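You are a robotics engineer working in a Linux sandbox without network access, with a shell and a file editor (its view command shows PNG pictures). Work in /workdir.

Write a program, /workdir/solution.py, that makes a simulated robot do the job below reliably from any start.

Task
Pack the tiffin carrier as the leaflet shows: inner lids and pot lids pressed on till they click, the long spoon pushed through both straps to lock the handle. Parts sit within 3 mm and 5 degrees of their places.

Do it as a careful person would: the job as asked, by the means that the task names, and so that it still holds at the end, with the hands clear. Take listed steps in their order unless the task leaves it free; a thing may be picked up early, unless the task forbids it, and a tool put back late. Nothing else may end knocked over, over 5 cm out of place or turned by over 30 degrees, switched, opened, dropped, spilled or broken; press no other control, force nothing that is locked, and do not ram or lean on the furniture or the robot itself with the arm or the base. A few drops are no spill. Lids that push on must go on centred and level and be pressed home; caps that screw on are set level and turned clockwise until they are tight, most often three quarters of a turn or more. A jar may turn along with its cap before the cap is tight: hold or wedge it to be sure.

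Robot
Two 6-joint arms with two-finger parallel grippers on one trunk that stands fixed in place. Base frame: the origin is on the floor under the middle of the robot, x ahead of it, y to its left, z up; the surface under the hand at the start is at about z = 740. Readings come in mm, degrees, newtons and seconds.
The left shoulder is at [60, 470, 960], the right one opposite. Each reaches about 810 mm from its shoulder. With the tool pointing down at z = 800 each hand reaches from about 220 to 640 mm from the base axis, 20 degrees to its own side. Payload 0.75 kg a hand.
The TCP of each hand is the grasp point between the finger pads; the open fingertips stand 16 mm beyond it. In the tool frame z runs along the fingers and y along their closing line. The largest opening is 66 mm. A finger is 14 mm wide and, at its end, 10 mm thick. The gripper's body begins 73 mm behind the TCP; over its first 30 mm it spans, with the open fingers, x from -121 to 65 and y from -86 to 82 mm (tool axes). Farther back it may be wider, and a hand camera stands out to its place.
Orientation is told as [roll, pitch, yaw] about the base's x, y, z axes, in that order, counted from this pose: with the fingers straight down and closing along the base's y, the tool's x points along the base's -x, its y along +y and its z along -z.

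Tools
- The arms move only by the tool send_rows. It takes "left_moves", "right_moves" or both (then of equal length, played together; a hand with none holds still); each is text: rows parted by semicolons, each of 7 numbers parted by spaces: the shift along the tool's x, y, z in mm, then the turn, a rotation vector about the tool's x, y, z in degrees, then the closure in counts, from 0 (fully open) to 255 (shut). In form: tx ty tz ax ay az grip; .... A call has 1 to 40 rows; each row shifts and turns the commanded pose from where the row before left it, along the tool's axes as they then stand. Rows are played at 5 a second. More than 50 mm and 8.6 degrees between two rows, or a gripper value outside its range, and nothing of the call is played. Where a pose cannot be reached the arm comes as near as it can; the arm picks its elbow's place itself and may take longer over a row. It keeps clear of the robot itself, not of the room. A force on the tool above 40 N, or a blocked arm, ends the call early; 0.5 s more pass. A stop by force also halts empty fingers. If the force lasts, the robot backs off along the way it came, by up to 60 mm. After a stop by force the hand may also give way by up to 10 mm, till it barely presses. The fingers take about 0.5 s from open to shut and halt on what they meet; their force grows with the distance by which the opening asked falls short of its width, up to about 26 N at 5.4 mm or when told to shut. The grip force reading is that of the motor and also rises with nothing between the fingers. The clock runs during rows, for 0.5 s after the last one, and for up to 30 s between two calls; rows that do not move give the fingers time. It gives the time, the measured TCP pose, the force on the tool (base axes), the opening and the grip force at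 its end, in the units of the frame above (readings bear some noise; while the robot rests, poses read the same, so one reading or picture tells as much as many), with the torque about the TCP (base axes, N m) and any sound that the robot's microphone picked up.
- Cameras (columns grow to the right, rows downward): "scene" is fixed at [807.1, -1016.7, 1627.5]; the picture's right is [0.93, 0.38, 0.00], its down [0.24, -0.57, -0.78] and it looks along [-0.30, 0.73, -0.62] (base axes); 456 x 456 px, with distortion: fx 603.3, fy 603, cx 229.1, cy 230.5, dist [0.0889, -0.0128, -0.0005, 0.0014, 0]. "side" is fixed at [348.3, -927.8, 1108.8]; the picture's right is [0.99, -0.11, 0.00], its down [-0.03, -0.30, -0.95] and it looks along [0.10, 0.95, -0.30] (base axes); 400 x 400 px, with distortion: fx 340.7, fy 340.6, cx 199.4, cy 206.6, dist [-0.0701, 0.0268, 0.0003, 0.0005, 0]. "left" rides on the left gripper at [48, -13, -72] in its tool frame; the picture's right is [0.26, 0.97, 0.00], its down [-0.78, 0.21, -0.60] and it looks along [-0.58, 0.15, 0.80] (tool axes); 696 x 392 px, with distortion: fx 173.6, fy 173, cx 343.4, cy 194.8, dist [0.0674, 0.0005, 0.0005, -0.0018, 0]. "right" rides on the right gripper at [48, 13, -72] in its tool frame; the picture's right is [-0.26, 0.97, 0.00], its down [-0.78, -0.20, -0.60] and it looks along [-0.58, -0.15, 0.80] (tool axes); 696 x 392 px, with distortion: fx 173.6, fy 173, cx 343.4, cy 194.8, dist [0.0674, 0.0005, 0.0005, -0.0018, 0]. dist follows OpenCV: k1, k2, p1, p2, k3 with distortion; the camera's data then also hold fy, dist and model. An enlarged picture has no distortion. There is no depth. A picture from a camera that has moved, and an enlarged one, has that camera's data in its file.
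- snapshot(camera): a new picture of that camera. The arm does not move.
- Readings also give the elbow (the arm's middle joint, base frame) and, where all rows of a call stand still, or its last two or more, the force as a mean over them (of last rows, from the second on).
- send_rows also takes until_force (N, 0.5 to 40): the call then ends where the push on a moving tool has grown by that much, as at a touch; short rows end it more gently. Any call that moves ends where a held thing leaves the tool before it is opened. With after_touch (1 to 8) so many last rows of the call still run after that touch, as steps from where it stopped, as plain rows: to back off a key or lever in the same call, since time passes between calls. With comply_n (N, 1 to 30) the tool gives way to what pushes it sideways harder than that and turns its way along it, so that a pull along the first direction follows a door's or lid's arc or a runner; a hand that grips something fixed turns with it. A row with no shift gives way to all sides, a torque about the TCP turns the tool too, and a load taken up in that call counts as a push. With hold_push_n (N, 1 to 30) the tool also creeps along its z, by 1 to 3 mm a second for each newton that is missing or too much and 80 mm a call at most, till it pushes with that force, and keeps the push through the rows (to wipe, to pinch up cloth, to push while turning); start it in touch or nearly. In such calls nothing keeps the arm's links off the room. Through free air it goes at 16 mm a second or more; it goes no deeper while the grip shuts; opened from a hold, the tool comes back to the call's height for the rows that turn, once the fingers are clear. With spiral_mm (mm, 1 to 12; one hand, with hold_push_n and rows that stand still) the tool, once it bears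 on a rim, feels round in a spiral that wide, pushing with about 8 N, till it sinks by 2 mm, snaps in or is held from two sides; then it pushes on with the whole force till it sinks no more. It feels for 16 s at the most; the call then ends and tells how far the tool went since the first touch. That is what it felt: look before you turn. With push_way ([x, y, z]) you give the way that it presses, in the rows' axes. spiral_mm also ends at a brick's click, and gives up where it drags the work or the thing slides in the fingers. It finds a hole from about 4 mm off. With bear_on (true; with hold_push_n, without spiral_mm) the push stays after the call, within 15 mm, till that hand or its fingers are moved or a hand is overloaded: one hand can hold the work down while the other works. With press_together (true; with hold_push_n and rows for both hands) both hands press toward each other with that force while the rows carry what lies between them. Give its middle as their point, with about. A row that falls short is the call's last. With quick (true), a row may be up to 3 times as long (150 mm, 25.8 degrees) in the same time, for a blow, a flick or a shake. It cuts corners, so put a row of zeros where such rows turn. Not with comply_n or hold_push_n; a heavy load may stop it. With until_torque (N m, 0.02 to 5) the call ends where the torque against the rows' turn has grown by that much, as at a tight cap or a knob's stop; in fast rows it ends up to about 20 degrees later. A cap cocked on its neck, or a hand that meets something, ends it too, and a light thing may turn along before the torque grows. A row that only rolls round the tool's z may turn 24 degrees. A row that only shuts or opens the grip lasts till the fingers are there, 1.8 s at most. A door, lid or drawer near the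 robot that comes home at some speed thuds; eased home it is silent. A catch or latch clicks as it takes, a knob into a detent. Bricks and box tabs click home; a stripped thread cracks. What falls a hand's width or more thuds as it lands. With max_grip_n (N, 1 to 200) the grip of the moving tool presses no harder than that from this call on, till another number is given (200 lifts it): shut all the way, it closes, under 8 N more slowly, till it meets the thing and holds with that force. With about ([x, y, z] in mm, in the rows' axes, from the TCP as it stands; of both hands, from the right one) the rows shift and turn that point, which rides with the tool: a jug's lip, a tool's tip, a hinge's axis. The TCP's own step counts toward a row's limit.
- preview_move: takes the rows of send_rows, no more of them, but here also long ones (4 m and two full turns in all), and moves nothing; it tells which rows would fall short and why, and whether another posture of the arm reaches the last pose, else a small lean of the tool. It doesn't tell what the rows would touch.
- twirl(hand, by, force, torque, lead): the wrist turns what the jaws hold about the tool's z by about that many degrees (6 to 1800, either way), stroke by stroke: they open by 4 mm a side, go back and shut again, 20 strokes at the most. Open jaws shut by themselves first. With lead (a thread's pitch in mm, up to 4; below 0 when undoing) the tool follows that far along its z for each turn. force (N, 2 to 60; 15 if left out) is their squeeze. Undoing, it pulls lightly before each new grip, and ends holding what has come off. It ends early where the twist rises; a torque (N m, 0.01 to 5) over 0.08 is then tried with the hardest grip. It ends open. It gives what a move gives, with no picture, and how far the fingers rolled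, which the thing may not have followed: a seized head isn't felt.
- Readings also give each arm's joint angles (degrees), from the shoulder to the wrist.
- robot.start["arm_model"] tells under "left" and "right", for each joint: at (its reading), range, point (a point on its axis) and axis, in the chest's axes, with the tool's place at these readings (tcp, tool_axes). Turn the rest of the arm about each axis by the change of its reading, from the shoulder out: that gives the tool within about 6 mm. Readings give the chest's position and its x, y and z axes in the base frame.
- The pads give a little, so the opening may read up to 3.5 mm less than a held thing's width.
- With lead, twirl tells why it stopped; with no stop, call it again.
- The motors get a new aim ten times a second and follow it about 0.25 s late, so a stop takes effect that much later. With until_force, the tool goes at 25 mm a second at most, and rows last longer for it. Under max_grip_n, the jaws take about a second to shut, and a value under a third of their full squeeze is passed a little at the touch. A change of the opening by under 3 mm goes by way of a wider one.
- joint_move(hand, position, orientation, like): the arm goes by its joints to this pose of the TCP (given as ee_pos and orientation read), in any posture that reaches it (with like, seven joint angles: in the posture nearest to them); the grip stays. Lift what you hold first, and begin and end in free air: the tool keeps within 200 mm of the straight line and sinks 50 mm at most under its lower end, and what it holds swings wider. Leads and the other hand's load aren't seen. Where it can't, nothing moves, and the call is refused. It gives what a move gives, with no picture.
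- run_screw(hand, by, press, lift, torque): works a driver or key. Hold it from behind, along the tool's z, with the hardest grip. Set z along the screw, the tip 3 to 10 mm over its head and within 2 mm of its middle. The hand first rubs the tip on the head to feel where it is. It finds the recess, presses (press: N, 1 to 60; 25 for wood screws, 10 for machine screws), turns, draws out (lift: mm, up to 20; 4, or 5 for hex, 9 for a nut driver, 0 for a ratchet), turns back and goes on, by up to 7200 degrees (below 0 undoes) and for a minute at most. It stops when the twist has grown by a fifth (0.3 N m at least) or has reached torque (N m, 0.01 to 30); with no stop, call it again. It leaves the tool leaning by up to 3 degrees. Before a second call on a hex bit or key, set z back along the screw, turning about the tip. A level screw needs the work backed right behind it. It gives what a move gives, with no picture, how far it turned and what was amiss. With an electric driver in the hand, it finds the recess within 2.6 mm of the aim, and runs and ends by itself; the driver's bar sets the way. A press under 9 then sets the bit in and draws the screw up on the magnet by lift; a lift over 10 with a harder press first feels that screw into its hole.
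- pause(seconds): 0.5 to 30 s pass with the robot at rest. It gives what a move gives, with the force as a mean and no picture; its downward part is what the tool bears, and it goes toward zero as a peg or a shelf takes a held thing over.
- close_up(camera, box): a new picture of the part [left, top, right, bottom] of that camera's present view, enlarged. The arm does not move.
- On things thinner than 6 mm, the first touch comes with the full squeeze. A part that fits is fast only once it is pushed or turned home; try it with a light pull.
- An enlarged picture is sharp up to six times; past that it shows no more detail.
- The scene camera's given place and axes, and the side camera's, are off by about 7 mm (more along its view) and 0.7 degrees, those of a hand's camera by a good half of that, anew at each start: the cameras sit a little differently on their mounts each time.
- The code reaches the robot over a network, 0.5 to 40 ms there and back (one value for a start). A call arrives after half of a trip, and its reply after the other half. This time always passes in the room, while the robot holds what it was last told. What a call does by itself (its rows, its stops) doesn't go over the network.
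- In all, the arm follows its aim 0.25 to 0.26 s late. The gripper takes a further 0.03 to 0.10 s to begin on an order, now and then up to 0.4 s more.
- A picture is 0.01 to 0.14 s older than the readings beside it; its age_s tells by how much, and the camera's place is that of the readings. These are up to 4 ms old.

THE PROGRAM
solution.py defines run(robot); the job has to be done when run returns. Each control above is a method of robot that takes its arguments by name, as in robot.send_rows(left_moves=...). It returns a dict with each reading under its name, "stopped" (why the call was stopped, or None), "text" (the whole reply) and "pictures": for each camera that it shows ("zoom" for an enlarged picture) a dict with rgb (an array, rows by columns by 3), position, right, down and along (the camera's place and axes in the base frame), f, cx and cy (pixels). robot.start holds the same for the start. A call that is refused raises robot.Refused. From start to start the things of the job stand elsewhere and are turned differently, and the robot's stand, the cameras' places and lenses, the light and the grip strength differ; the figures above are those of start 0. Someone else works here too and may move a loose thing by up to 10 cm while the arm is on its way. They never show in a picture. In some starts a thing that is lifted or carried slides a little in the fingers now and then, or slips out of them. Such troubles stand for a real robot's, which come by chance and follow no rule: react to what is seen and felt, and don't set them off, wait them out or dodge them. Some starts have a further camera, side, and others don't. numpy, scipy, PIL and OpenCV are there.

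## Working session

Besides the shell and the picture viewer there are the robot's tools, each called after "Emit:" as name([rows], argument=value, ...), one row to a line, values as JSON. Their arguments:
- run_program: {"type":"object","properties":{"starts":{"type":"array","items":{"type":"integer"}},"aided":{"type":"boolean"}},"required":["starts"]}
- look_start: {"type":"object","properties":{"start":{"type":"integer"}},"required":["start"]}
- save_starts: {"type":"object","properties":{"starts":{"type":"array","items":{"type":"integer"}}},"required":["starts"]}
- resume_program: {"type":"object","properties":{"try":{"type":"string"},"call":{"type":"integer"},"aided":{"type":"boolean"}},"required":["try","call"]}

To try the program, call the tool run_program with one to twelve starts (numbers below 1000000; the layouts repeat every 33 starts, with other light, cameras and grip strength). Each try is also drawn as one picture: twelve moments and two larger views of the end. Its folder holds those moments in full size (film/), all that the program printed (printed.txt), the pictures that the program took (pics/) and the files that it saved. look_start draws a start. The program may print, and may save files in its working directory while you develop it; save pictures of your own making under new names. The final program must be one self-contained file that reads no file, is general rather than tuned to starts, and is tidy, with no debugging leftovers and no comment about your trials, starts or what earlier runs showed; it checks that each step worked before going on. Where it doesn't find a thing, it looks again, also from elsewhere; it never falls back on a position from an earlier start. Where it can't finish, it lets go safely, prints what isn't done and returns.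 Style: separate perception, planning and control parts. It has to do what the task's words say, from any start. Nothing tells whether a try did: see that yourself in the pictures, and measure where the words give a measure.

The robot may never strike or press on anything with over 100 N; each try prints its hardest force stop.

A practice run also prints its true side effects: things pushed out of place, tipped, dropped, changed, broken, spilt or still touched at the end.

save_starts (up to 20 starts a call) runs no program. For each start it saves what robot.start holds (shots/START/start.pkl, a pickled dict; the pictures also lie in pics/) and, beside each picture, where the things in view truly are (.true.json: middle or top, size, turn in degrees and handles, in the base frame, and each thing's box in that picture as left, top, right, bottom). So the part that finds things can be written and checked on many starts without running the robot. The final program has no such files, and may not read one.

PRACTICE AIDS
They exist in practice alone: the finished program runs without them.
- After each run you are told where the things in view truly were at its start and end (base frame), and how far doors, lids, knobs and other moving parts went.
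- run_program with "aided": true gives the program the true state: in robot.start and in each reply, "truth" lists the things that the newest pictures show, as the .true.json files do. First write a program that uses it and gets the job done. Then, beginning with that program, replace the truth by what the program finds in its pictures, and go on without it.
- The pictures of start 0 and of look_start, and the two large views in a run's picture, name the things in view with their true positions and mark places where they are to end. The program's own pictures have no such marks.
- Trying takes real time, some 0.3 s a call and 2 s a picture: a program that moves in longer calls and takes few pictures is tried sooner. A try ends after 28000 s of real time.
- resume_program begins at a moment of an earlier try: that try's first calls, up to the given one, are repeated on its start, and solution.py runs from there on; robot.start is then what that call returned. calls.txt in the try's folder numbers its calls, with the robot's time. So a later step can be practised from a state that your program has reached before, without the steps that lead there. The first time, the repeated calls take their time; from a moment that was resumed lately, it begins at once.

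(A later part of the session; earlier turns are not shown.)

```bash
cd /workdir; cat src/c_perception.py src/d_finding.py
```

```text
# ======================================================================================
# Perception: models' edges fitted to the hand cameras' pictures
# ======================================================================================

def camera_pose(picture):
    u, _, v = np.linalg.svd(np.transpose([picture["right"], picture["down"], picture["along"]]))
    return pose(u @ v, picture["position"])


class Unknown:
    """Some numbers to be fitted: their present values and how far off zero they may be."""

    def __init__(self, spread):
        self.spread = np.array(spread, float)
        self.error = np.zeros(len(spread))


class ArmModel(Unknown):
    """Where a hand and its camera truly are, given the motors' readings.

    The errors are those of the joints' zeros, of the arm's foot and of the camera's mount.
    The tool is reckoned between the fingertips, which lie a little beside the wrist's axis.
    """
    BESIDE = shift(3.3, 0.7)

    def __init__(self, side, told_mount):
        super().__init__(np.r_[rad([0.7, 0.7, 0.7, 3, 3, 3]), [5, 5, 5], [4, 4, 4], rad([0.5, 0.5, 0.5])])
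        self.side, self.told_mount = side, told_mount

    def tool(self, q):
        return shift(*self.error[6:9]) @ forward(self.side, q + self.error[:6]) @ self.BESIDE

    def joints(self, T):
        return inverse(self.side, shift(*-self.error[6:9]) @ T @ inv(self.BESIDE)) - self.error[:6]

    def mount(self):
        return shift(*self.error[9:12]) @ inv(self.BESIDE) @ self.told_mount @ twist(np.r_[0, 0, 0, self.error[12:]])


class View:
    """An undistorted picture from a hand's camera."""

    def __init__(self, picture, model, opening):
        self.model, self.opening = model, opening
        self.q = inverse(model.side, camera_pose(picture) @ inv(model.told_mount))
        self.f, self.middle = picture["f"], np.array([picture["cx"], picture["cy"]])
        lab = cv2.cvtColor(np.asarray(picture["rgb"], np.float32) / 255, cv2.COLOR_RGB2Lab)
        self.lab = cv2.GaussianBlur(lab, (0, 0), 0.6)
        self.size = np.array(lab.shape[1::-1])

    def tool(self):
        return self.model.tool(self.q)

    def camera(self):
        return self.tool() @ self.model.mount()

    def pixels(self, points):
        """Pixels of points given in the camera's axes."""
        return points[..., :2] / np.maximum(points[..., 2:], 1) * self.f + self.middle

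    def colours(self, pixels):
        return cv2.remap(self.lab, pixels.astype(np.float32), None, cv2.INTER_LINEAR, borderMode=cv2.BORDER_REPLICATE)

    def free(self):
        """A mask of the picture without the fingers."""
        mask = np.ones(self.lab.shape[:2], np.uint8)
        for hull in finger_hulls(round(self.opening)):
            corners = apply(inv(self.model.mount()), hull.corners)
            points = np.linspace(corners[:, None], corners[None], 8).reshape(-1, 3)
            cv2.fillConvexPoly(mask, cv2.convexHull(self.pixels(points[points[:, 2] > 5]).astype(np.int32)), 0)
        return mask

    def shows(self, points, others=(), own=()):
        """Which points (camera's axes) are in the picture, and not behind the fingers or a (shape, pose) body."""
        pixels = self.pixels(points)
        shown = (points[:, 2] > 15) & ((pixels > 3) & (pixels < self.size - 4)).all(1)
        blockers = [(shape.hulls, inv(T), 1.2, 6) for shape, T in others] + [(shape.hulls, inv(T), -0.8, 6) for shape, T in own]
        for hulls, from_camera, swell, short in [(finger_hulls(round(self.opening)), self.model.mount(), 1.0, 0), *blockers]:
            for hull in hulls:
                shown[shown] = ~hull.hides(from_camera[:3, 3], apply(from_camera, points[shown]), swell, short)
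        return shown


class Target(Unknown):
    """A rigid group of (shape, pose) parts. A held one has its pose in the tool's axes."""

    def __init__(self, parts, start, spread, held=False, pivot=(0, 0, 0)):
        super().__init__(np.r_[spread[:3], rad(spread[3:])])
        self.parts, self.start, self.held, self.pivot = parts, start, held, shift(*pivot)
        self.seen = self.agreement = 0.0

    def pose(self):
        return self.start @ self.pivot @ twist(self.error) @ inv(self.pivot)

    def in_camera(self, view):
        return inv(view.model.mount() if self.held else view.camera()) @ self.pose()

    def bodies(self, view):
        T = self.in_camera(view)
        return [(shape, T @ part) for shape, part in self.parts]

    def edges(self, view, others):
        """The edges that show past other bodies: points, tangents and outward ways in the camera's axes, and looks.

        Where an edge lies against another body it is left out.
        """
        own = self.bodies(view)
        parts = [silhouette(shape.edges, T) for shape, T in own]
        rows, owners = np.concatenate(parts), np.repeat(np.arange(len(own)), [len(part) for part in parts])
        shown = view.shows(rows[:, :3], others, own)
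        for k, (shape, T) in enumerate([*own, *others]):
            for hull in shape.hulls:
                shown[shown] = (owners[shown] == k) | (np.abs(hull.distance(apply(inv(T), rows[shown, :3]))) > 2.0)
        return rows[shown]

    @property
    def found(self):
        return self.seen >= 20 and self.agreement > 0.6

    @property
    def absent(self):
        return self.seen >= 40 and self.agreement < 0.45


class Fingers(Target):
    """The fingertips, whose place in the picture tells how the camera sits on the hand."""

    def __init__(self):
        super().__init__([], np.eye(4), np.zeros(6), held=True)

    def edges(self, view, others):
        return silhouette(finger_edges(view.opening), self.in_camera(view))


def silhouette(edges, T):
    """Of a shape's edges, those that part a face seen from a face turned away, as the camera has them."""
    eye = inv(T)[:3, 3] - edges[:, :3]
    edges = edges[(edges[:, 3:6] * eye).sum(1) * (edges[:, 6:9] * eye).sum(1) < 0]
    one, other = edges[:, 3:6] @ T[:3, :3].T, edges[:, 6:9] @ T[:3, :3].T
    return np.c_[apply(T, edges[:, :3]), unit(np.cross(one, other)), unit(one + other), edges[:, 9]]


FINEST_MM, FINEST_PIXELS = 0.3, 0.5
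OUTWARD_CHANGE = {DARK: [1, 0, 0], GREEN: [0, 1, 0], BLUE: [0, 0, 1]}


def edge_strengths(profiles, looks):
    """How much each place on the colour profiles looks like the edge that is sought there."""
    change = profiles[:, 8:-4] - profiles[:, 4:-8]
    strength = norm(change, axis=2)
    for look, way in OUTWARD_CHANGE.items():
        strength[looks == look] = change[looks == look] @ way
    light = cv2.blur(profiles[..., 0], (3, 1))
    sides = light[:, :-12], light[:, 12:]
    bright = light[:, 6:-6] - 0.7 * np.maximum(*sides) - 0.3 * np.minimum(*sides)
    strength[looks == BEAD] = 1.5 * bright[looks == BEAD]
    return strength


class Match:
    """Where a target's edges may truly lie in a view, and how the unknowns would move them.

    Distances count in steps across the edge, each the finest that the picture and the models allow.
    """

    def __init__(self, view, target, others, unknowns, reach=None):
        edges = target.edges(view, others)
        across = np.cross(edges[:, 3:6], unit(edges[:, :3]))
        edges = edges[norm(across, axis=1) > 0.12]
        points, pixels = edges[:, :3], view.pixels(edges[:, :3])
        along = unit(view.pixels(points + 0.1 * edges[:, 3:6]) - pixels)
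        normal = along[:, ::-1] * [-1, 1]
        normal *= np.sign((normal * (view.pixels(points + 0.1 * edges[:, 6:9]) - pixels)).sum(1, keepdims=True))
        gradient = np.c_[normal, -(normal * points[:, :2]).sum(1) / points[:, 2]] * view.f / points[:, 2:]
        step = np.maximum(FINEST_PIXELS, FINEST_MM * norm(gradient, axis=1))[:, None]
        self.rates = self.differentiate(view, target, unknowns, points, gradient / step)
        self.target, self.view, self.pixels, self.count = target, view, pixels, len(points)
        if reach is None:
            spread = np.concatenate([unknown.spread for unknown in unknowns])
            reach = min(2.5 * norm(self.rates * spread, axis=1).max(initial=0) + 4, 90)
        offsets = np.arange(-int(reach) - 7, int(reach) + 8)
        self.offsets, self.strengths = np.zeros((2, self.count, 6))
        if self.count:
            lines = pixels[:, None] + offsets[:, None] * (step * normal)[:, None]
            profiles = sum(view.colours(lines + k * (step * along)[:, None]) for k in (-2.5, 0, 2.5)) / 3
            self.pick_peaks(edge_strengths(profiles, edges[:, 9]), offsets[7:-7])

    @staticmethod
    def differentiate(view, target, unknowns, points, gradient):
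        back = inv(target.in_camera(view))
        columns = []
        for unknown in unknowns:
            for k, spread in enumerate(unknown.spread):
                if unknown is target or unknown is view.model:
                    unknown.error[k] += 1e-5
                    moved = apply(target.in_camera(view) @ back, points)
                    unknown.error[k] -= 1e-5
                    columns.append(((moved - points) * gradient).sum(1) / 1e-5)
                else:
                    columns.append(np.zeros(len(points)))
        return np.transpose(columns)

    def pick_peaks(self, strength, offsets):
        before, here, after = strength[:, :-2], strength[:, 1:-1], strength[:, 2:]
        peaks = np.where((here > before) & (here >= after), np.maximum(here - 1.5, 0), 0)
        exact = offsets + 0.5 * (after - before) / np.maximum(2 * here - before - after, 1e-3)
        best = np.argsort(-peaks, axis=1)[:, :6]
        peaks = np.take_along_axis(peaks, best, 1)
        self.offsets, self.strengths = np.take_along_axis(exact, best, 1) * (peaks > 0), peaks / (peaks + 5)


def stack(matches):
    return [np.concatenate([getattr(m, name) for m in matches]) for name in ("rates", "offsets", "strengths")]


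def scatter_search(rates, offsets, strengths, spread):
    """The change of the unknowns that lays most edges on peaks, by ever finer random trials."""
    random = np.random.default_rng(0)
    keep = random.permutation(len(rates))[:160]
    rates, offsets, strengths = (a[keep].astype(np.float32) for a in (rates * spread, offsets, strengths))
    stiffness = rates.T.astype(float) @ rates / len(rates)
    trials = 1.2 * random.normal(size=(1500, len(spread)))
    for width in np.geomspace(max(np.sqrt(np.trace(stiffness)) / 4, 1.5), 1.2, 4):
        misses = (trials.astype(np.float32) @ rates.T)[..., None] - offsets
        score = (strengths / (1 + (misses / width)**2)).max(2).mean(1) - 0.004 * (trials**2).sum(1)
        best = trials[np.argsort(-score)[:25]]
        jitter = np.linalg.cholesky(inv(8 * stiffness / width**2 + 3 * np.eye(len(spread))))
        trials = np.r_[best, np.repeat(best, 16, axis=0) + random.normal(size=(400, len(spread))) @ jitter.T]
    return best[0] * spread


def pull_to_peaks(rates, offsets, strengths, spread, error, widths):
    """The change of the unknowns that draws the edges onto the peaks near them, and its covariance."""
    rates, change = rates * spread, np.zeros(len(spread))
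    for width in widths:
        misses = offsets - (rates @ change)[:, None]
        pulls = strengths**2 * np.exp(-0.5 * (misses / width)**2)
        pulls /= (pulls.sum(1, keepdims=True) + 0.08) * max(width, 3.0)**2
        stiffness = rates.T @ (rates * pulls.sum(1)[:, None]) + np.eye(len(spread))
        change += np.linalg.solve(stiffness, rates.T @ (pulls * misses).sum(1) - change - error / (spread + 1e-9))
    return change * spread, inv(stiffness) * np.outer(spread, spread)


def fit(views, targets, others=(), unknowns=None, widths=(3, 2, 1.5), search=True):
    """Fits the targets (or other unknowns) to the views; `others` are targets that only hide things.

    Each target is told how many edge points were `seen` and what share of them found `agreement`.
    """
    unknowns = unknowns or targets

    def match(chosen, free, reach):
        matches = []
        for view in views:
            bodies = [(owner, body) for owner in [*targets, *others] for body in owner.bodies(view)]
            matches += [Match(view, target, [body for owner, body in bodies if owner is not target], free, reach)
                        for target in chosen]
        return matches

    for target in targets if search else ():
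        rates, offsets, strengths = stack(match([target], [target], None))
        if len(rates) > 8:
            target.error += scatter_search(rates, offsets, strengths, target.spread)
    for width in widths:
        matches = match(targets, unknowns, 2.5 * width + 3)
        spread, error = (np.concatenate([getattr(u, name) for u in unknowns]) for name in ("spread", "error"))
        change, covariance = pull_to_peaks(*stack(matches), spread, error, [width] * 6)
        ends = np.cumsum([len(unknown.spread) for unknown in unknowns])[:-1]
        for unknown, part, doubt in zip(unknowns, np.split(change, ends), np.split(np.sqrt(np.diag(covariance)), ends)):
            unknown.error, unknown.doubt = unknown.error + part, doubt
    for target in targets:
        rates, offsets, strengths = stack([m for m in matches if m.target is target])
        near = np.abs(offsets - (rates @ change)[:, None]) < 2.0
        target.seen, target.agreement = len(rates), (near & (strengths > 0.25)).any(1).sum() / max(len(rates), 1)
    return matches


# ======================================================================================
# Perception: finding the board and the things on it
# ======================================================================================

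class Chart:
    """Views laid onto a level plane and merged, on a grid of x (rows) and y (columns)."""
    CELL = 2.0

    def __init__(self, views, low=(170, -640), high=(810, 640)):
        self.views, self.low = views, np.array(low, float)
        self.size = ((np.array(high) - low) / self.CELL).astype(int)
        self.grid = self.low + self.CELL * np.stack(np.indices(self.size), -1)

    def merge(self, z, measure):
        """The mean over the views of a measure of their colours, and how well each cell is seen."""
        total, weights = 0, 0
        plane = np.dstack([self.grid, np.full(self.size, z)]).astype(np.float32)
        for view in self.views:
            camera = view.camera()
            points = cv2.transform(plane, inv(camera)[:3])
            pixels = view.pixels(points).astype(np.float32)
            free = cv2.erode(cv2.remap(view.free(), pixels, None, cv2.INTER_NEAREST) * (points[..., 2] > 15), np.ones((5, 5)))
            weight = free * (np.float32(camera[2, 3] - z) / np.sqrt(np.einsum("ijk,ijk->ij", points, points)))**3
            total, weights = total + weight * measure(view.colours(pixels)), weights + weight
        return total / (weights + 0.05), weights

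    def edges(self, z):
        """Edges as complex numbers whose angle is twice that of their normal."""
        def doubled(lab):
            gx, gy = (cv2.Scharr(lab, cv2.CV_32F, *d) / 16 for d in ((0, 1), (1, 0)))
< truncated lines 309-353 >
    """The views that show most of a target, most finely."""
    def worth(view):
        points = target.edges(view, [])[:, :3]
        steepness = -unit(points) @ view.camera()[2, :3]
        return (view.f / norm(points, axis=1) * steepness**2).sum()
    return sorted(views, key=worth)[::-1][:count]


def beyond_board(board, place):
    """How far a place lies beyond the board's nearest edge, and the way outwards."""
    local = apply(inv(board), [place[0], place[1], BOARD_TOP])[:2]
    beyond = np.abs(local) - BOARD_HALF
    k = beyond.argmax()
    return beyond[k], board[:3, k] * np.sign(local[k])


def resting_poses(shape, board, place, yaw, level):
    """How a thing whose outline at that level is at a place may lie: on the board, its edge or the table."""
    beyond, out = beyond_board(board, place)
    flat = shift(*place, BOARD_TOP) @ turn("z", yaw)
    foot = shape.cloud[shape.cloud[:, 2] <= 4]
    reach = (foot @ flat[:3, :3].T @ out).max()
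    poses = [flat] * int(beyond < 8) + [shift(z=TABLE_TOP - BOARD_TOP) @ flat] * int(beyond > reach - 8)
    if -6 < beyond < reach + 8:
        tilt = np.arctan2(BOARD_TOP - TABLE_TOP, reach + max(beyond - 0.3 * level, 0))
        tilted = at(twist(np.r_[0, 0, 0, tilt * np.cross([0, 0, 1], out)]) @ flat, flat[:3, 3])
        poses.append(shift(*-level * np.sin(tilt) * out) @ shift(z=reach * np.sin(tilt) + TABLE_TOP - BOARD_TOP) @ tilted)
    return poses


def surface(views, target, points, others=()):
    """The median colour (Lab) of some points of a target, and how grainy it is there."""
    samples = []
    for view in views:
        seen = apply(target.in_camera(view), points)
        bodies = [body for other in others for body in other.bodies(view)]
        pixels = view.pixels(seen[view.shows(seen, bodies)])[None]
        if pixels.shape[1] > len(points) / 2:
            beside = [view.colours(pixels + step)[0, :, 0] for step in ([2, 0], [-2, 0], [0, 2], [0, -2])]
            colours = view.colours(pixels)[0]
            samples.append(np.median(np.c_[colours, np.abs(colours[:, 0] - np.mean(beside, 0))], axis=0))
    return np.median(samples, axis=0) if samples else np.zeros(4)


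@dataclass
class Sought:
    """How many of a kind there are, the level of their outline, and where their colour is taken."""
    count: int
    level: float
    spots: list
    fits: callable = lambda *colours: True


SOUGHT = {
    "tier": Sought(4, 53, [rings((8, 38), (16, 38), (24, 38))]),
    "carrier lid": Sought(1, 5, [rings((7, LID_HEIGHT)), rings((38, 10))], lambda knob, dome: knob[0] < 0.7 * dome[0]),
    "inner lid": Sought(2, 1, [rings((4, 17)), rings((25, 2), (40, 2))],
                        lambda knob, disc: knob[0] > 0.7 * disc[0] > 35 and norm(disc[1:3]) < 25),
    "frame": Sought(1, 2, []),
    "pot lid": Sought(2, 5, [rings((14, 6))], lambda disc: disc[1] < -12),
    "pot": Sought(2, 24, [rings((5, 17), (10, 17))], lambda filling: filling[2] > 8 and filling[1] > -12),
    "rest": Sought(1, 4, [box(span(-40, 40), [-12, 12], [4])], lambda wood: wood[1] > 3),
    "spoon": Sought(1, 0, [rings((6, -3)) + [SPOON_BOWL, 0, 0]], lambda bowl: bowl[0] > 40),
    "handle": Sought(1, 2, [box(span(-25, 25), [0], [HANDLE_GRIP]), box([-55, 55], span(-12, 12), [3])],
                     lambda grip, plate: grip[0] < min(50, 0.8 * plate[0])),
}
SPOON_LIFTS = SPOON_ON_REST[2, 3], SPOON_DEPTH - 2


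@dataclass
class Sighting:
    pose: np.ndarray
    agreement: float
    colours: list


class Finder:
    """Looks for things in a set of views."""

    def __init__(self, views, board, low=(200, -600), high=(790, 600)):
        self.views, self.board, self.chart = views, board, Chart(views, low, high)
        self.on_edges = lru_cache(maxsize=None)(lambda z: self.chart.correlator(self.chart.edges(z)))

    def outline_peaks(self, shape, level, z, taken, count):
        """The places and yaws at which a shape's outline best lies on the chart's edges."""
        rows = silhouette(shape.edges, shift(z=-1e4))
        rows = rows[np.abs(rows[:, 2] + 1e4 - level) < 7]
        points, normals = rows[:, :2], unit(rows[:, 4:2:-1] * [1, -1])
        round_one = np.ptp(norm(points, axis=1)) < 3
        yaws = [0.0] if round_one else np.arange(0, 2 * np.pi / shape.turns, 5 / shape.radius)
        scores = np.array([self.on_edges(z)(points @ R.T, (normals @ R.T @ [1, 1j])**2 / len(points))
                           for R in turn("z", yaws)[:, :2, :2]])
        score, peaks = scores.max(0), []
        for thing in taken:
            score[norm(self.chart.grid - thing.place[:2], axis=2) < 0.8 * thing.shape.cloud[:, 1].max()] = 0
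        for _ in range(count):
            cell = np.unravel_index(score.argmax(), score.shape)
            peaks.append((score[cell], self.chart.grid[cell], yaws[scores[(slice(None), *cell)].argmax()]))
            score[norm(self.chart.grid - self.chart.grid[cell], axis=2) < 20] = 0
        return peaks

    def examine(self, kind, start, leeway, others):
        """Fits a thing near a pose; its sighting finds no agreement unless it has the right colours."""
        target, sought = single(SHAPES[kind], start, leeway), SOUGHT[kind]
        views = best_views(self.views, target, 6)
        fit(views, [target], others)
        colours = [surface(views, target, spot, others) for spot in sought.spots]
        return Sighting(target.pose(), target.agreement * (target.seen > 40 and sought.fits(*colours)), colours)

    def find(self, kind, count, known):
        """Sightings of up to so many things of a kind beside the known ones, the surest first."""
        shape, level = SHAPES[kind], SOUGHT[kind].level
        taken = [thing for thing in known if (kind, thing.kind) != ("spoon", "rest")]
        others = [single(thing.shape, thing.pose, np.zeros(6)) for thing in known]
        peaks, tried, sightings = [], [], []
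        for lift in SPOON_LIFTS if kind == "spoon" else (0, -7):
            peaks += [(*peak, max(lift, 0)) for peak in self.outline_peaks(shape, level, BOARD_TOP + level + lift, taken, count + 6)]
        for score, place, yaw, lift in sorted(peaks, key=lambda peak: -peak[0]):
            if any(norm(place - other) < 10 for other in tried) or beyond_board(self.board, place)[0] > 70:
                continue
            if score < 0.12 or sum(s.agreement > 0.8 for s in sightings) >= count:
                break
            tried.append(place)
            spins = np.arange(6) * np.pi / 6 if kind == "frame" else [0]
            lean = 1 if beyond_board(self.board, place)[0] < -8 else 4
            leeway = shape.leeway(3, lean, lean, 10 if kind == "frame" else 3)
            sightings.append(max((self.examine(kind, shift(z=lift) @ T @ turn("z", spin), leeway, others) for spin in spins
                                  for T in resting_poses(shape, self.board, place, yaw, level)), key=lambda s: s.agreement))
        found = []
        for sighting in sorted(sightings, key=lambda s: -s.agreement):
            if sighting.agreement > 0.55 and all(norm((sighting.pose - s.pose)[:2, 3]) > 1.5 * shape.radius for s in found):
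                found.append(sighting)
        return found[:count]


FILLINGS = {
    "tier": [("rasam tier", lambda c: c[1] - 0.3 * c[2]), ("dal tier", lambda c: c[2]),
             ("rice tier", lambda c: c[3]), ("empty tier", lambda c: 0)],
    "pot": [("cashew pot", lambda c: c[0] - 1.5 * c[1] + 3 * c[3]), ("spice pot", lambda c: 0)],
}


def named(kind, sightings, known):
    """Things of the sightings; tiers and pots are told apart by what they hold: red, yellow, grainy or pale."""
    left, things = list(sightings), []
    for name, likeness in FILLINGS.get(kind, ()):
        if all(thing.name != name for thing in known):
            things.append(Thing(name, kind, left.pop(np.argmax([likeness(s.colours[0]) for s in left])).pose))
    return things + [Thing(kind, kind, sighting.pose) for sighting in left]


def follow(views, parts, start, spread, others, held=False, pivot=(0, 0, 0)):
    """The target of some parts, fitted near a start; if they don't show there, a second try looks farther."""
    def attempt(begin, scale):
        target = Target(parts, begin, scale * np.array(spread, float), held, pivot)
        fit(views, [target], others)
        return target

    near = attempt(start, 1)
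    if near.found or near.seen < 20:
        return near
    far = attempt(attempt(start, 2.5).pose(), 1)
    return far if far.found and far.agreement > 0.7 else near


class Table:
    """What is known of the board and the things. The carrier is the frame with all that is packed."""

    def __init__(self, board):
        self.board, self.things = board, []

    @property
    def frame(self):
        return called(self.things, "frame")

    def blockers(self, *apart):
        return [single(thing.shape, thing.pose, np.zeros(6)) for thing in self.things if thing not in apart]

    def take_stock(self, views, step):
        """Finds the carrier and all that is loose anew; the thing of the step at hand may be either.

        Returns the kinds of which some were not found.
        """
        finder, missing = Finder(views, self.board), []
        fast = any(thing.closed for thing in self.things if thing.name == step.closes)
        self.things = [thing for thing in self.things if thing.packed and (fast or thing.name != step.name)]
        if self.things:
            loose = self.find_on_carrier(finder, step)
            if not self.see_carrier(views, *loose).found:
                self.things = [thing for thing in self.things if thing not in loose]
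                missing += [] if self.search_carrier(finder) else ["frame"]
                self.find_on_carrier(finder, step)
        for kind, sought in SOUGHT.items():
            count = sought.count - sum(thing.kind == kind for thing in self.things)
            sightings = finder.find(kind, count, self.things) if count else []
            if len(sightings) < count:
                missing.append(kind)
            if len(sightings) == count or kind not in FILLINGS:
                self.things += named(kind, sightings, self.things)
        if "frame" not in missing and not self.frame.packed:
            flip = self.frame.pose[:3, 0] @ (SHOULDER["right"] - self.frame.place) < 0
            self.frame.pose, self.frame.packed = upright(self.frame.pose) @ turn("z", np.pi * flip), True
        return missing

    def find_on_carrier(self, finder, step):
        """Looks for a step's thing on or about its seat; returns it in a list if it is there."""
        if called(self.things, step.name):
            return []
        seat = self.frame.pose @ step.seat
        starts = [seat, *(shift(z=4) @ seat @ twist([0, 0, 0, *rad(5) * way]) for way in ring(1, 0, 4))]
        if step.kind == "handle":
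            starts = [seat, shift(z=STRAP_TOP - step.seat[2, 3]) @ seat]
        best = max((finder.examine(step.kind, start, SHAPES[step.kind].leeway(4, 3, 3, 3), self.blockers()) for start in starts),
                   key=lambda sighting: sighting.agreement)
        found = [Thing(step.name, step.kind, best.pose, packed=True)] if best.agreement > 0.6 else []
        self.things += found
        return found

    def refine(self, views):
        """Fits the arms' models again, together with all the things."""
        models = list({view.model.side: view.model for view in views}.values())
        targets = [single(thing.shape, thing.pose, [2, 2, 0.5, 0.5, 0.5, 1]) for thing in self.things]
        board = single(SHAPES["board"], self.board, [3, 3, 0, 0, 0, 0.5])
        fit(views, [*targets, board, Fingers()], unknowns=[*targets, board, *models], widths=(2.5, 1.5), search=False)
        self.board = board.pose()
        for thing, target in zip(self.things, targets):
            thing.pose = target.pose()

    def move_carrier(self, T):
        change = T @ inv(self.frame.pose)
        for thing in self.things:
            if thing.packed:
                thing.pose = change @ thing.pose

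    def carrier_parts(self, *apart):
        return [(thing.shape, inv(self.frame.pose) @ thing.pose) for thing in self.things if thing.packed and thing not in apart]

    def see_carrier(self, views, *apart, doubt=3.0):
        """Brings the carrier's pose up to date, as this hand sees it, without the help of the things `apart`."""
        top = UP * max(thing.place[2] - self.frame.place[2] + thing.shape.height * (thing is not self.frame)
                       for thing in self.things if thing.packed)
        others = self.blockers(*(thing for thing in self.things if thing.packed and thing not in apart))
        start = self.frame.pose
        if doubt > 1:
            start = at(upright(start), [*apply(start, top)[:2], BOARD_TOP])
        target = follow(views, self.carrier_parts(*apart), start, doubt * np.array([1, 1, 0.7, 0.1, 0.1, 0.5]), others, pivot=top)
        if target.found:
            self.move_carrier(target.pose())
        return target

    def search_carrier(self, finder):
        """Looks for the carrier all over the board, by its topmost rim."""
        parts = self.carrier_parts()
        shape, part = max((p for p in parts if p[0] in (SHAPES["frame"], SHAPES["tier"])), key=lambda p: p[1][2, 3])
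        level = SOUGHT["tier" if shape is SHAPES["tier"] else "frame"].level
        for _, place, _ in finder.outline_peaks(shape, level, BOARD_TOP + part[2, 3] + level, [], 4):
            targets = [Target(parts, shift(*place, BOARD_TOP) @ turn("z", yaw_of(self.frame.pose) + swing), [3, 3, 1, 0.3, 0.3, 6])
                       for swing in rad([0, 15, -15, 30, -30])]
            views = best_views(finder.views, targets[0], 5)
            for target in targets:
                fit(views, [target])
            best = max(targets, key=lambda target: target.agreement)
            if best.found:
                self.move_carrier(best.pose())
                return True
        return False

    def see(self, views, thing, sideways, height, lean):
        """Brings a thing's pose up to date, given how far off it may be; returns its target."""
        target = follow(views, [(thing.shape, np.eye(4))], thing.pose, thing.shape.leeway(sideways, height, lean, 2),
                        self.blockers(thing), pivot=thing.shape.height * UP / 2)
        if target.found:
            thing.pose = target.pose()
        return target

    def gone(self, view, near, reach):
        """The loose things near a place that are well in a view but do not show."""
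        gone = []
        for thing in self.things:
            if not thing.packed and norm((thing.place - near)[:2]) < reach + thing.shape.radius:
                target = single(thing.shape, thing.pose, [2.5, 2.5, 1.5, 1, 1, 1])
                fit([view], [target], self.blockers(thing))
                if target.seen > 0.6 * len(silhouette(thing.shape.edges, target.in_camera(view))) and target.agreement < 0.35:
                    gone.append(thing)
        return gone
```

```bash
cd /workdir; sed -n 28,80p src/d_finding.py
```

```text
    def edges(self, z):
        """Edges as complex numbers whose angle is twice that of their normal."""
        def doubled(lab):
            gx, gy = (cv2.Scharr(lab, cv2.CV_32F, *d) / 16 for d in ((0, 1), (1, 0)))
            square = ((gx + 1j * gy)**2).sum(2)
            return square / (np.abs(square) + 40)
        merged = self.merge(z, doubled)[0]
        return sum(k * cv2.GaussianBlur(part, (0, 0), 0.7) for k, part in ((1, merged.real), (1j, merged.imag)))

    def correlator(self, field):
        """A function that sums the field over weighted offsets, from every cell."""
        padded = [fft.next_fast_len(n + 110) for n in self.size]
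        spectrum = fft.fft2(field.astype(np.complex64), padded)

        def correlate(offsets, weights):
            kernel = np.zeros(padded, np.complex64)
            np.add.at(kernel, tuple((offsets / self.CELL).round().astype(int).T), weights)
            return fft.ifft2(spectrum * fft.fft2(kernel).conj()).real[:self.size[0], :self.size[1]]
        return correlate


def guess_board(views):
    """The pose of the board's top, roughly: the oblong that is blue inside and not around."""
    chart = Chart(views)
    blue, _ = chart.merge(BOARD_TOP, lambda lab: np.tanh(-(lab[..., 2] + 4) / 4))
    correlate, offsets = chart.correlator(blue), box(np.arange(-450, 451, 4), np.arange(-195, 196, 4), [0])[:, :2]
    beyond = (np.abs(offsets) - BOARD_HALF).max(1)
    best = []
    for yaw in rad(np.arange(-110, -69, 2.5)):
        score = correlate(offsets @ turn("z", -yaw)[:2, :2], np.select([beyond < -40, beyond < 0], [0.3, 1], -1))
        best.append((score.max(), yaw, chart.grid.reshape(-1, 2)[score.argmax()]))
    _, yaw, middle = max(best, key=lambda found: found[0])
    return shift(*middle, BOARD_TOP) @ turn("z", yaw)


def single(shape, start, spread, held=False):
    return Target([(shape, np.eye(4))], start, spread, held, pivot=(0, 0, shape.height / 2))


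def calibrate(views):
    """Fits the arms' models to the fingers and the board; returns the board."""
    models = list({view.model.side: view.model for view in views}.values())
    fit(views, [Fingers()], unknowns=models, widths=(25, 12, 5, 2.5), search=False)
    board = single(SHAPES["board"], guess_board(views), [30, 30, 0, 0, 0, 2])
    fit(views, [board, Fingers()], unknowns=[board, *models], widths=(35, 20, 10, 5, 2.5, 1.5), search=False)
    return board


def best_views(views, target, count):
    """The views that show most of a target, most finely."""
    def worth(view):
        points = target.edges(view, [])[:, :3]
```

```bash
cd /workdir; cat src/e_planning.py src/f_control.py
```

```text
# ======================================================================================
# Planning
# ======================================================================================

JOINT_LOW = rad([-120, -95, 36, -120, 18, -163])
JOINT_HIGH = rad([120, 67, 165, 120, 118, 163])
AMPLE, ROUTE_ROOM = 14.0, 24.0
CRUISE = BOARD_TOP + 42
UNREACHABLE, ROOMY_PICK, GOOD_PLAN, FINE_PLAN = -99.0, 8.0, 15.0, 23.0
BETWEEN_ARMS = np.array([350.0, 0.0, BOARD_TOP])


def joint_margin(side, poses):
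    """How far inside their limits the joints stay, in degrees."""
    q = inverse(side, poses)
    return deg(np.minimum(q - JOINT_LOW, JOINT_HIGH - q)).min(-1)


def nearest_to_hulls(poses, cloud, hulls, limit):
    """For each pose of the hulls, the distance to the cloud, up to a limit."""
    nearest = np.full(len(poses), limit)
    corners = np.concatenate([hull.corners for hull in hulls])
    low, high = corners.min(0) - limit, corners.max(0) + limit
    middles = poses[:, :3, :3] @ ((low + high) / 2) + poses[:, :3, 3]
    reach = norm(high - low) / 2
    cloud = cloud[((cloud > middles.min(0) - reach) & (cloud < middles.max(0) + reach)).all(1)]
    local = (cloud.astype(np.float32) - poses[:, None, :3, 3].astype(np.float32)) @ poses[:, :3, :3].astype(np.float32)
    which, index = np.nonzero(((local > low) & (local < high)).all(2))
    if len(which):
        np.minimum.at(nearest, which, np.min([hull.distance(local[which, index]) for hull in hulls], axis=0))
    return nearest


def least(poses, hulls, way=(0, 0, 1)):
    """For each pose of the hulls, their least coordinate along a way."""
    corners = np.concatenate([hull.corners for hull in hulls])
    return (np.array(way) @ poses[:, :3, :3] @ corners.T).min(1) + poses[:, :3, 3] @ way


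def surroundings(board):
    """Points that fence off the leaflet behind the board, the basin beside it and the robot's stand."""
    length, depth = BOARD_HALF
    behind = box(span(-length - 40, length + 40, 14), [depth + 28], span(-10, 270, 14))
    behind[:, 1] += 0.4 * (behind[:, 2] + 10)
    beside = box(span(-length - 160, -length - 25, 14), span(-depth, depth + 100, 14), [75])
    return np.r_[apply(board, np.r_[behind, beside]), box([110, 150], span(-600, 600, 20), [833])]


class Room:
    """Answers how much room a hand, and what it holds, has among the things."""

    def __init__(self, things, board, touched=None):
        self.cloud = np.concatenate([thing.cloud() for thing in things if thing is not touched] + [surroundings(board)])
        self.all = self.cloud if touched is None else np.concatenate([self.cloud, touched.cloud()])
        self.board = board
        self.tall = self.cloud[self.cloud[:, 2] > BOARD_TOP + 80][::3]
        self.wall = max(board[1, 3] + BOARD_HALF[0] + 215, SHOULDER["left"][1] + 95)

    def for_hand(self, side, poses, opening, limit=AMPLE, slack=0.0):
        """Clearance at each pose; the fingers may touch the thing that is to be touched."""
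        room = np.full(len(poses), UNREACHABLE)
        ok = joint_margin(side, poses) > -slack
        if ok.any():
            T, fingers, body = poses[ok], [jaws_hull(round(opening))], body_hulls(side)
            on_board = (np.abs(apply(inv(self.board), T[:, :3, 3])[:, :2]) < BOARD_HALF - 12).all(1)
            room[ok] = np.min([nearest_to_hulls(T, self.cloud, fingers, limit), nearest_to_hulls(T, self.all, body, limit),
                               least(T, body) - BOARD_TOP, 8 * (least(T, fingers) - np.where(on_board, BOARD_TOP, TABLE_TOP)),
                               least(T, body, (0, -1, 0)) + self.wall, self.for_forearm(side, T)], axis=0)
        return room

    def for_forearm(self, side, poses):
        wrist, elbow = wrist_of(poses)[:, None], elbow_of(side, inverse(side, poses))[:, None]
        f = np.clip(((self.tall - wrist) * (elbow - wrist)).sum(2) / FOREARM**2, 0, 1)
        nearest = norm(self.tall - wrist - f[..., None] * (elbow - wrist), axis=2).min(1)
        return np.minimum(nearest, self.wall - np.maximum(wrist, elbow)[:, 0, 1]) - 45

    def for_thing(self, shape, poses, limit=AMPLE):
        return nearest_to_hulls(poses, self.cloud, shape.hulls, limit)


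def merit(side, room, poses):
    """Rates ways (last axis) by their least clearance and by how easy they are on the arm."""
    q = inverse(side, poses)
    strain = np.maximum(0, 62 - deg(q[..., 2])).max(-1) / 8 + np.maximum(0, 35 - deg(q[..., 4])).max(-1) / 8
    tightest = room.min(-1)
    return np.where(tightest > -1, 6 * np.log(np.maximum(tightest, -1) + 1.3) - strain - 0.4 * q[..., -1, 5]**2, UNREACHABLE)


BACK_OFF, LIFT, ENTRY = 80.0, 60.0, 130.0
FROM_ABOVE = np.outer([LIFT + 10, 40, 20, 0], [0, 0, 1])


def entry_ways(step, frame):
    """The ways of a thing to its seat, as shifts from the seat in the base frame.

    The spoon comes along the straps' line. All else comes from the side, the handle from where both straps
    show past it, and then down.
    """
    along, across = upright(frame)[:3, :2].T
    if step.kind == "spoon":
        return [np.outer([175, 130, 80, 40, 0], along)]
    rise = {"tier": 20, "carrier lid": 18, "inner lid": 38, "pot": 64, "pot lid": 44, "handle": 42}[step.kind]
    rise = max(rise, 70 - step.seat[2, 3])
    starts = [ENTRY * across] if step.kind != "handle" else [40 * along + 55 * across, 40 * along - 55 * across]
    return [np.r_[np.outer([1, 0.8, 0.63, 0.48, 0.35, 0.23, 0.11, 0], sign * start) + rise * UP, np.outer([0.6, 0.3, 0], rise * UP)]
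            for start in starts for sign in (-1, 1)]


def shifted(poses, way):
    """Each pose moved by each shift of a way, or of a way of its own."""
    out = np.repeat(poses[:, None], np.shape(way)[-2], axis=1)
    out[..., :3, 3] += way
    return out


@dataclass
class Options:
    """A hand's poses for each turn of a thing, with their ratings and the ways that lead to them."""
    poses: np.ndarray
    ratings: np.ndarray
    ways: np.ndarray


def pick_options(room, side, lying_at, shape, grasp):
    """Options to take a thing from the table: in along the fingers, and out upwards."""
    grasped = lying_at @ shape.symmetries() @ grasp.pose
    ways = -np.array([BACK_OFF, 45, 20, 0])[:, None] * grasped[:, None, :3, 2]
    poses = np.concatenate([shifted(grasped, FROM_ABOVE[:2]), shifted(grasped, ways)], axis=1)
    clearance = room.for_hand(side, poses.reshape(-1, 4, 4), grasp.open_to).reshape(poses.shape[:2])
    return Options(grasped, merit(side, clearance, poses), ways)


def place_options(room, side, seat, shape, hold, opening, ways):
    """Options to bring a thing to a seat; the hold is the tool's pose in the thing's axes."""
    seated = seat @ shape.symmetries() @ hold
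    ratings = []
    for way in ways:
        poses = shifted(seated, way)
        clearance = room.for_hand(side, poses.reshape(-1, 4, 4), opening).reshape(poses.shape[:2])
        crowding = AMPLE - room.for_thing(shape, shifted(seat[None], way[:1])[0])[0]
        ratings.append(merit(side, clearance, poses) - crowding / 2)
    return Options(seated, np.max(ratings, axis=0), np.array(ways)[np.argmax(ratings, axis=0)])


@dataclass
class Plan:
    """Takes a thing to a seat with one hand; `pick` and `place` are the tool's poses."""
    rating: float = UNREACHABLE
    side: str = None
    grasp: Grasp = None
    pick: np.ndarray = None
    pick_way: np.ndarray = None
    place: np.ndarray = None
    place_way: np.ndarray = None


@dataclass
class Transfer:
    """Takes a thing to a spot on the board, or without one to its seat."""
    thing: Thing
    plan: Plan
    spot: np.ndarray = None


def best_plan(picks, places):
    """The best match of pick options, keyed by (side, grasp), with the options that `places` gives for these."""
    best = Plan()
    for (side, grasp), pick in picks.items():
        if pick.ratings.max() > UNREACHABLE / 2:
            place = places(side, grasp)
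            swing = np.abs(inverse(side, pick.poses)[:, None, 5] - inverse(side, place.poses)[None, :, 5])
            weaker, stronger = (f(pick.ratings[:, None], place.ratings) for f in (np.minimum, np.maximum))
            total = np.where(weaker > UNREACHABLE / 2, 1.2 * weaker + 0.8 * stronger - grasp.cost - 0.5 * swing, UNREACHABLE)
            i, j = np.unravel_index(total.argmax(), total.shape)
            if total[i, j] > best.rating:
                best = Plan(total[i, j], side, grasp, pick.poses[i], pick.ways[i], place.poses[j], place.ways[j])
    return best


class Planner:
    """Plans the transfers of one thing among the others as they lie; a (side, grasp) that was `tried` is rated lower."""

    def __init__(self, things, board, thing, tried=()):
        self.others, self.board, self.thing = [other for other in things if other is not thing], board, thing
        self.room, self.tried = Room(things, board, thing), tried
        self.holds = list(itertools.product(SHOULDER, thing.shape.grasps))

    def picks(self, lying_at):
        thing = replace(self.thing, pose=lying_at)
        room = Room(self.others + [thing], self.board, thing)
        return {(side, grasp): pick_options(room, side, lying_at, thing.shape, grasp) for side, grasp in self.holds}

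    def picks_in_carrier(self, ways):
        return {(side, grasp): place_options(self.room, side, self.thing.pose, self.thing.shape, grasp.pose,
                                             grasp.free_at + 3, ways) for side, grasp in self.holds}

    def places(self, seat, ways):
        @lru_cache(maxsize=None)
        def options(side, grasp):
            found = place_options(self.room, side, seat, self.thing.shape, grasp.pose, grasp.free_at, ways)
            return replace(found, ratings=found.ratings - 2 * self.tried.count((side, grasp)))
        return options

    def free_spots(self, near, count, apart=55):
        """Poses on the board with room around them, spread out and close to a place."""
        half = BOARD_HALF - self.thing.shape.radius - 10
        spots = apply(self.board, box(span(-half[0], half[0], 10), span(-half[1], half[1], 10), [0]))
        clutter = cKDTree(np.concatenate([other.cloud()[:, :2] for other in self.others]))
        gaps = clutter.query(spots[:, :2])[0] - self.thing.shape.radius
        for other in self.others:
            gaps[norm((spots - other.place)[:, :2], axis=1) < other.shape.cloud[:, 1].max()] = 0
        worth, chosen = np.where(gaps > 12, 3 * np.minimum(gaps, 25) - norm(spots - near, axis=1), -np.inf), []
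        while len(chosen) < count and np.isfinite(worth.max()):
            chosen.append(spots[worth.argmax()])
            worth[norm(spots - chosen[-1], axis=1) < apart] = -np.inf
        lift = -self.thing.shape.cloud[:, 2].min()
        return [shift(*spot + lift * UP) @ turn("z", yaw_of(self.thing.pose)) for spot in chosen]

    def relay(self, later, onward):
        """The best stop on the board, rated by the worse of the two transfers.

        `later` is the planner for the second transfer, and `onward` gives its place options.
        """
        picks, best = self.picks(self.thing.pose), Transfer(self.thing, Plan())
        for spot in self.free_spots(BETWEEN_ARMS, 12, 28) + self.free_spots(called(self.others, "frame").place, 8):
            first = best_plan(picks, self.places(spot, [FROM_ABOVE]))
            if first.rating > best.plan.rating:
                first.rating = min(first.rating, best_plan(later.picks(spot), onward).rating)
                best = max(best, Transfer(self.thing, first, spot), key=lambda transfer: transfer.plan.rating)
            if best.plan.rating > FINE_PLAN:
                break
        return best

    def spot_for(self, side, grasp, hand):
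        """A transfer of the held thing to a safe spot: the spoon's rest, or a free one close by."""
        rests = [other.pose @ T @ SPOON_ON_REST for other in self.others for T in other.shape.symmetries()
                 if (self.thing.kind, other.kind) == ("spoon", "rest")]
        here = {(side, grasp): Options(hand[None], np.zeros(1), [None])}
        for spots in (rests, self.free_spots(self.thing.place, 16)):
            transfers = [Transfer(self.thing, best_plan(here, self.places(spot, [FROM_ABOVE])), spot) for spot in spots]
            if any(transfer.plan.side for transfer in transfers):
                return max(transfers, key=lambda transfer: transfer.plan.rating)
        return None


def seat_of(step, things):
    """A step's seat. A lid goes where its vessel is; all else halves the stray of the tier that it goes into."""
    frame, seat = called(things, "frame").pose, step.seat.copy()
    packed = {thing.name: thing for thing in things if thing.packed}
    if step.closes in packed and not packed[step.closes].closed:
        seat[:2, 3] = apply(inv(frame), packed[step.closes].place)[:2]
    elif step.into in packed:
        seat[:2, 3] += 0.5 * apply(inv(frame), packed[step.into].place)[:2]
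    return frame @ seat


def thing_for(step, things):
    """Of like things, the one nearest to the frame goes first."""
    fitting = [thing for thing in things if not thing.packed and thing.name in (step.name, step.kind)]
    return min(fitting, key=lambda thing: norm(thing.place - called(things, "frame").place), default=None)


def to_seat(planner, step, things):
    return planner.places(seat_of(step, things), entry_ways(step, called(things, "frame").pose))


def clearing(things, board, steps):
    """The transfer to a free spot of a thing that the growing stack would put out of reach, if there is one."""
    foreseen = [replace(thing) for thing in things]
    for step in steps:
        thing = thing_for(step, foreseen)
        if thing is None:
            continue
        if step is not steps[0] and norm((thing.place - called(things, "frame").place)[:2]) < 260:
            later = Planner(foreseen, board, thing)
            if max(pick.ratings.max() for pick in later.picks(thing.pose).values()) < ROOMY_PICK:
                transfer = Planner(things, board, things[foreseen.index(thing)]).relay(later, to_seat(later, step, foreseen))
                if transfer.plan.rating > GOOD_PLAN:
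                    return transfer
        thing.pose, thing.packed = seat_of(step, foreseen), True
    return None


def transfer_for(step, thing, things, board, tried):
    """The next transfer of a step's thing: to its seat, or to a spot from which it gets there more safely."""
    planner = Planner(things, board, thing, tried)
    onward = to_seat(planner, step, things)
    if thing.packed:
        return Transfer(thing, best_plan(planner.picks_in_carrier(entry_ways(step, called(things, "frame").pose)), onward))
    direct = Transfer(thing, best_plan(planner.picks(thing.pose), onward))
    if direct.plan.rating < GOOD_PLAN:
        relay = planner.relay(planner, onward)
        if relay.plan.rating > direct.plan.rating + 4:
            return relay
    return direct


class Router:
    """Finds a clear way between two tool poses by growing two trees of moves towards each other.

    An empty hand moves by its joints. A `load` (a shape and its pose in the tool's axes) is kept
    level: the hand only shifts and turns about the vertical.
    """

    def __init__(self, room, side, A, B, opening, load=None):
        self.room, self.side, self.opening, self.load = room, side, opening, load
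        self.random, self.slack = np.random.default_rng(0), 2 - min(joint_margin(side, A), 0)
        if load is None:
            self.scale = np.array([500, 500, 400, 200, 200, 100.0])
            self.ends = inverse(side, np.array([A, B])) * self.scale
            self.low, self.high = JOINT_LOW * self.scale, JOINT_HIGH * self.scale
        else:
            x, y, z, w = Rotation.from_matrix(B[:3, :3] @ A[:3, :3].T).as_quat()
            change = inverse(side, B) - inverse(side, A)
            expected = change[0] - change[5] - 0.5 * change[3]
            swing = expected + wrap(2 * np.arctan2(z, w) - expected)
            self.attitudes = A, turn("z", -swing) @ B
            self.ends = np.array([[*A[:3, 3], 0, 0], [*B[:3, 3], 120 * swing, 30]])
            self.low = self.ends.min(0) - [150, 150, 0, 120, 0]
            self.high = self.ends.max(0) + [100, 150, 150, 120, 0]
        self.end_rooms = self.clearance(self.poses(self.ends))

    def poses(self, states):
        if self.load is None:
            return forward(self.side, states / self.scale)
        T = turn("z", states[:, 3] / 120) @ blend(*self.attitudes, states[:, 4] / 30)
        T[:, :3, 3] = states[:, :3]
        return T

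    def clearance(self, poses):
        rooms = [self.room.for_hand(self.side, poses, self.opening, ROUTE_ROOM, self.slack), poses[:, 2, 3] - CRUISE - FINGERTIP]
        if self.load is not None:
            shape, carried = self.load[0], poses @ self.load[1]
            rooms += [self.room.for_thing(shape, carried, ROUTE_ROOM), least(carried, shape.hulls) - CRUISE]
        return np.min(rooms, axis=0)

    def stretch(self, a, b):
        """The states from a towards b, as far as they are clear, and whether they reach b."""
        states = np.linspace(a, b, int(norm(b - a) / 16) + 2)
        away = norm(states[:, None] - self.ends, axis=2)
        needed = np.minimum(ROUTE_ROOM, (self.end_rooms + 0.12 * away).min(1)) - 2
        for i in range(1, len(states), 10):
            blocked = self.clearance(self.poses(states[i:i + 10])) < needed[i:i + 10]
            if blocked.any():
                return states[:i + blocked.argmax()], False
        return states, True

    def search(self):
        trees = [[[end]] for end in self.ends]
        for attempt in range(400):
            near = self.ends[0] + self.random.random() * (self.ends[1] - self.ends[0])
            aim = near + self.random.normal(size=len(near)) * min(60 + 4 * attempt, 250)
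            aim = self.ends[1] if attempt == 0 else np.clip(aim, self.low, self.high)
            branches = {}
            for k in (attempt % 2, 1 - attempt % 2):
                branch = min(trees[k], key=lambda path: norm(path[-1] - aim))
                states, arrived = self.stretch(branch[-1], aim)
                aim = states[-1] if arrived else states[max(len(states) - 2, 0)]
                branches[k] = branch + [aim]
                trees[k].append(branches[k])
            if arrived:
                return branches[0] + branches[1][::-1][1:]
        return None

    def shorten(self, path):
        for _ in range(30 * (len(path) > 2)):
            along = np.r_[0, np.cumsum(norm(np.diff(path, axis=0), axis=1) + 1e-6)]
            cut = np.sort(np.clip(self.random.uniform(-0.15, 1.15, 2), 0, 1)) * along[-1]
            a, b = (np.array([np.interp(s, along, c) for c in np.transpose(path)]) for s in cut)
            if ((along > cut[0]) & (along < cut[1])).any() and self.stretch(a, b)[1]:
                path = ([p for p, s in zip(path, along) if s < cut[0]] + [a, b]
                        + [p for p, s in zip(path, along) if s > cut[1]])
        return path

    def route(self):
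        """The tool's poses along the way, or None if there is none."""
        path = self.search() if self.end_rooms.min() > UNREACHABLE else None
        if path is None:
            return None
        path = self.shorten(path)
        return self.poses(np.concatenate([np.linspace(a, b, int(norm(b - a) / 10) + 2)[1:]
                                          for a, b in zip(path[:-1], path[1:])]))


# ======================================================================================
# Control: one arm
# ======================================================================================

class Mishap(Exception):
    """Something did not go as planned."""


class Link:
    """The robot, with its newest readings and the sounds since they were last cleared."""

    def __init__(self, robot):
        self.robot, self.readings, self.sounds = robot, robot.start, ""

    def play(self, side, rows):
        try:
            self.readings = self.robot.send_rows(**{side + "_moves": ";".join(rows)})
        except self.robot.Refused as refusal:
            raise Mishap(f"a move was refused ({refusal})")
        self.sounds += str(self.readings.get("heard") or "")
        return self.readings["stopped"]

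    def picture(self, side, box):
        return self.robot.close_up(camera=side, box=[int(edge) for edge in box])["pictures"]["zoom"]

    def tool(self, side):
        attitude = Rotation.from_euler("xyz", self.readings[side + "_orientation"], degrees=True).as_matrix()
        return pose(attitude @ DOWN[:3, :3], self.readings[side + "_ee_pos"])


def paced(keys, speed):
    """One pose a row along a path, at no more than `speed` mm a row, and slowly at its ends and corners."""
    poses = densify(keys, 1.0, rad(0.3))
    steps = np.diff(poses[:, :3, 3], axis=0)
    turns = np.arccos(np.clip((np.einsum("nij,nij->n", poses[1:, :3, :3], poses[:-1, :3, :3]) - 1) / 2, -1, 1))
    lengths = np.maximum(np.maximum(norm(steps, axis=1), 280 * turns), 1e-6)
    along = np.r_[0, np.cumsum(lengths)]
    limits = np.full(len(along), float(speed))
    limits[[0, -1]] = min(4, speed)
    real = np.nonzero(norm(steps, axis=1) > 0.05)[0]
    kinks = norm(np.diff(unit(steps[real]), axis=0), axis=1)
    limits[real[1:]] = np.clip(6 / (kinks + 1e-6), min(4, speed), speed)
    speeds = np.sqrt((limits**2 + 14 * np.abs(along[:, None] - along)).min(1))
    times = np.r_[0, np.cumsum(2 * lengths / (speeds[1:] + speeds[:-1]))]
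    count = max(1, int(np.ceil(times[-1] - 0.01)))
    return poses[np.minimum(np.searchsorted(times, np.arange(1, count + 1) * times[-1] / count - 1e-9), len(times) - 1)]


class Arm:
    """Moves one hand to true poses, making up for its soft joints' sag and play, and takes its pictures."""
    PLAY = rad([0.15, 0.7, 0.45, 0.15, 0.2, 0.15])
    STIFFNESS = deg([2000, 4500, 2300, 900, 1200, 300])

    def __init__(self, link, side):
        self.link, self.side, self.lens = link, side, link.robot.start["pictures"][side]
        self.model = ArmModel(side, inv(link.tool(side)) @ camera_pose(self.lens))
        self.command, self.sag, self.lead, self.closure = self.joints, np.zeros(6), np.zeros(6), 0
        self.aimed = self.joints

    @property
    def joints(self):
        return inverse(self.side, self.link.tool(self.side))

    @property
    def pose(self):
        return self.model.tool(self.joints)

    @property
    def width(self):
        return self.link.readings[self.side + "_grip_width"]

    def send(self, commands):
        poses = forward(self.side, np.array([self.command, *commands]))
        steps = [untwist(inv(A) @ B) for A, B in zip(poses[:-1], poses[1:])]
        rows = [" ".join(f"{v:.4f}" for v in (*step[:3], *deg(step[3:]))) + f" {self.closure}" for step in steps]
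        for first in range(0, len(rows), 40):
            stopped = self.link.play(self.side, rows[first:first + 40])
            if stopped:
                self.command = self.aimed = self.joints
                raise Mishap(stopped)
            self.command = commands[min(first + 40, len(rows)) - 1]

    def drive(self, path):
        """Runs through joint angles, leading each joint by its play in the way that it turns."""
        commands = []
        for q in path:
            change = q - self.aimed
            self.lead = self.lead + np.clip(np.abs(change) / rad(0.12), 0, 1) * (np.sign(change) * self.PLAY - self.lead)
            self.aimed = q
            commands.append(q + self.lead + self.sag)
        self.send(commands)

    def move(self, *poses, speed=32):
        """Moves through free air, and learns from where the hand ends how the joints sag."""
        self.aimed = begun = self.joints
        self.lead = np.clip(self.command - begun - self.sag, -self.PLAY, self.PLAY)
        self.sag = self.command - begun - self.lead
        self.drive(self.model.joints(paced([self.pose, *poses], speed)))
        turned = np.abs(self.joints - begun)
        gain = np.select([turned > rad(3), turned > rad(0.15)], [0.8, 0.4], 0.25)
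        self.sag = self.sag + gain * (self.aimed - self.joints)

    def glide(self, goal, way, distances):
        """Closes in on a pose by short moves, each of which mends the sideways error of the last."""
        for distance in distances:
            self.move(shift(*way * distance) @ goal, speed=4)

    def bear(self, goal, force=0.0):
        """Goes to a pose while in touch with something, and bears down on it with a force (N)."""
        q = self.model.joints(goal)
        aim = q - force * jacobian(self.side, q, goal[:3, 3])[2] / self.STIFFNESS
        size = separation(forward(self.side, aim), forward(self.side, self.aimed))[0]
        self.drive(np.linspace(self.aimed, aim, int(size / 2.5) + 2)[1:])

    def sink(self, goal, height):
        """Goes down to a pose from a height over it, unless the hand is held up; returns the height that is left."""
        for aim in np.arange(height, -6, -6):
            self.bear(shift(z=aim) @ goal)
            if self.pose[2, 3] - goal[2, 3] > aim + 5:
                break
        return self.pose[2, 3] - goal[2, 3]

    def grip(self, opening):
        self.closure = int(round(np.interp(opening, [0, 10, 17, 33, 49, 66], [255, 220, 190, 128, 64, 0])))
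        self.send([self.command])

    def snap(self, points=None):
        """A picture, enlarged on some points as far as they allow."""
        size = np.array(self.lens["rgb"].shape[1::-1])
        low, high = np.zeros(2), size
        if points is not None:
            seen = apply(inv(self.pose @ self.model.mount()), points)
            seen = seen[(seen[:, 2] > 20) & (np.abs(seen[:, :2]) < [1.7, 1.05] * seen[:, 2:]).all(1)]
            if len(seen):
                lens = np.array([[self.lens["f"], 0, self.lens["cx"]], [0, self.lens["fy"], self.lens["cy"]], [0, 0, 1]])
                pixels = cv2.projectPoints(seen, np.zeros(3), np.zeros(3), lens, np.array(self.lens["dist"], float))[0][:, 0]
                half = size / 2 * np.clip(((np.ptp(pixels, axis=0) + 26) / size).max(), 0.25, 1)
                middle = np.clip((pixels.min(0) + pixels.max(0)) / 2, half, size - half)
                low, high = middle - half, middle + half
        return self.link.picture(self.side, [*low, *high])

    def look(self, points=None):
        return View(self.snap(points), self.model, max(self.width, 0))
```

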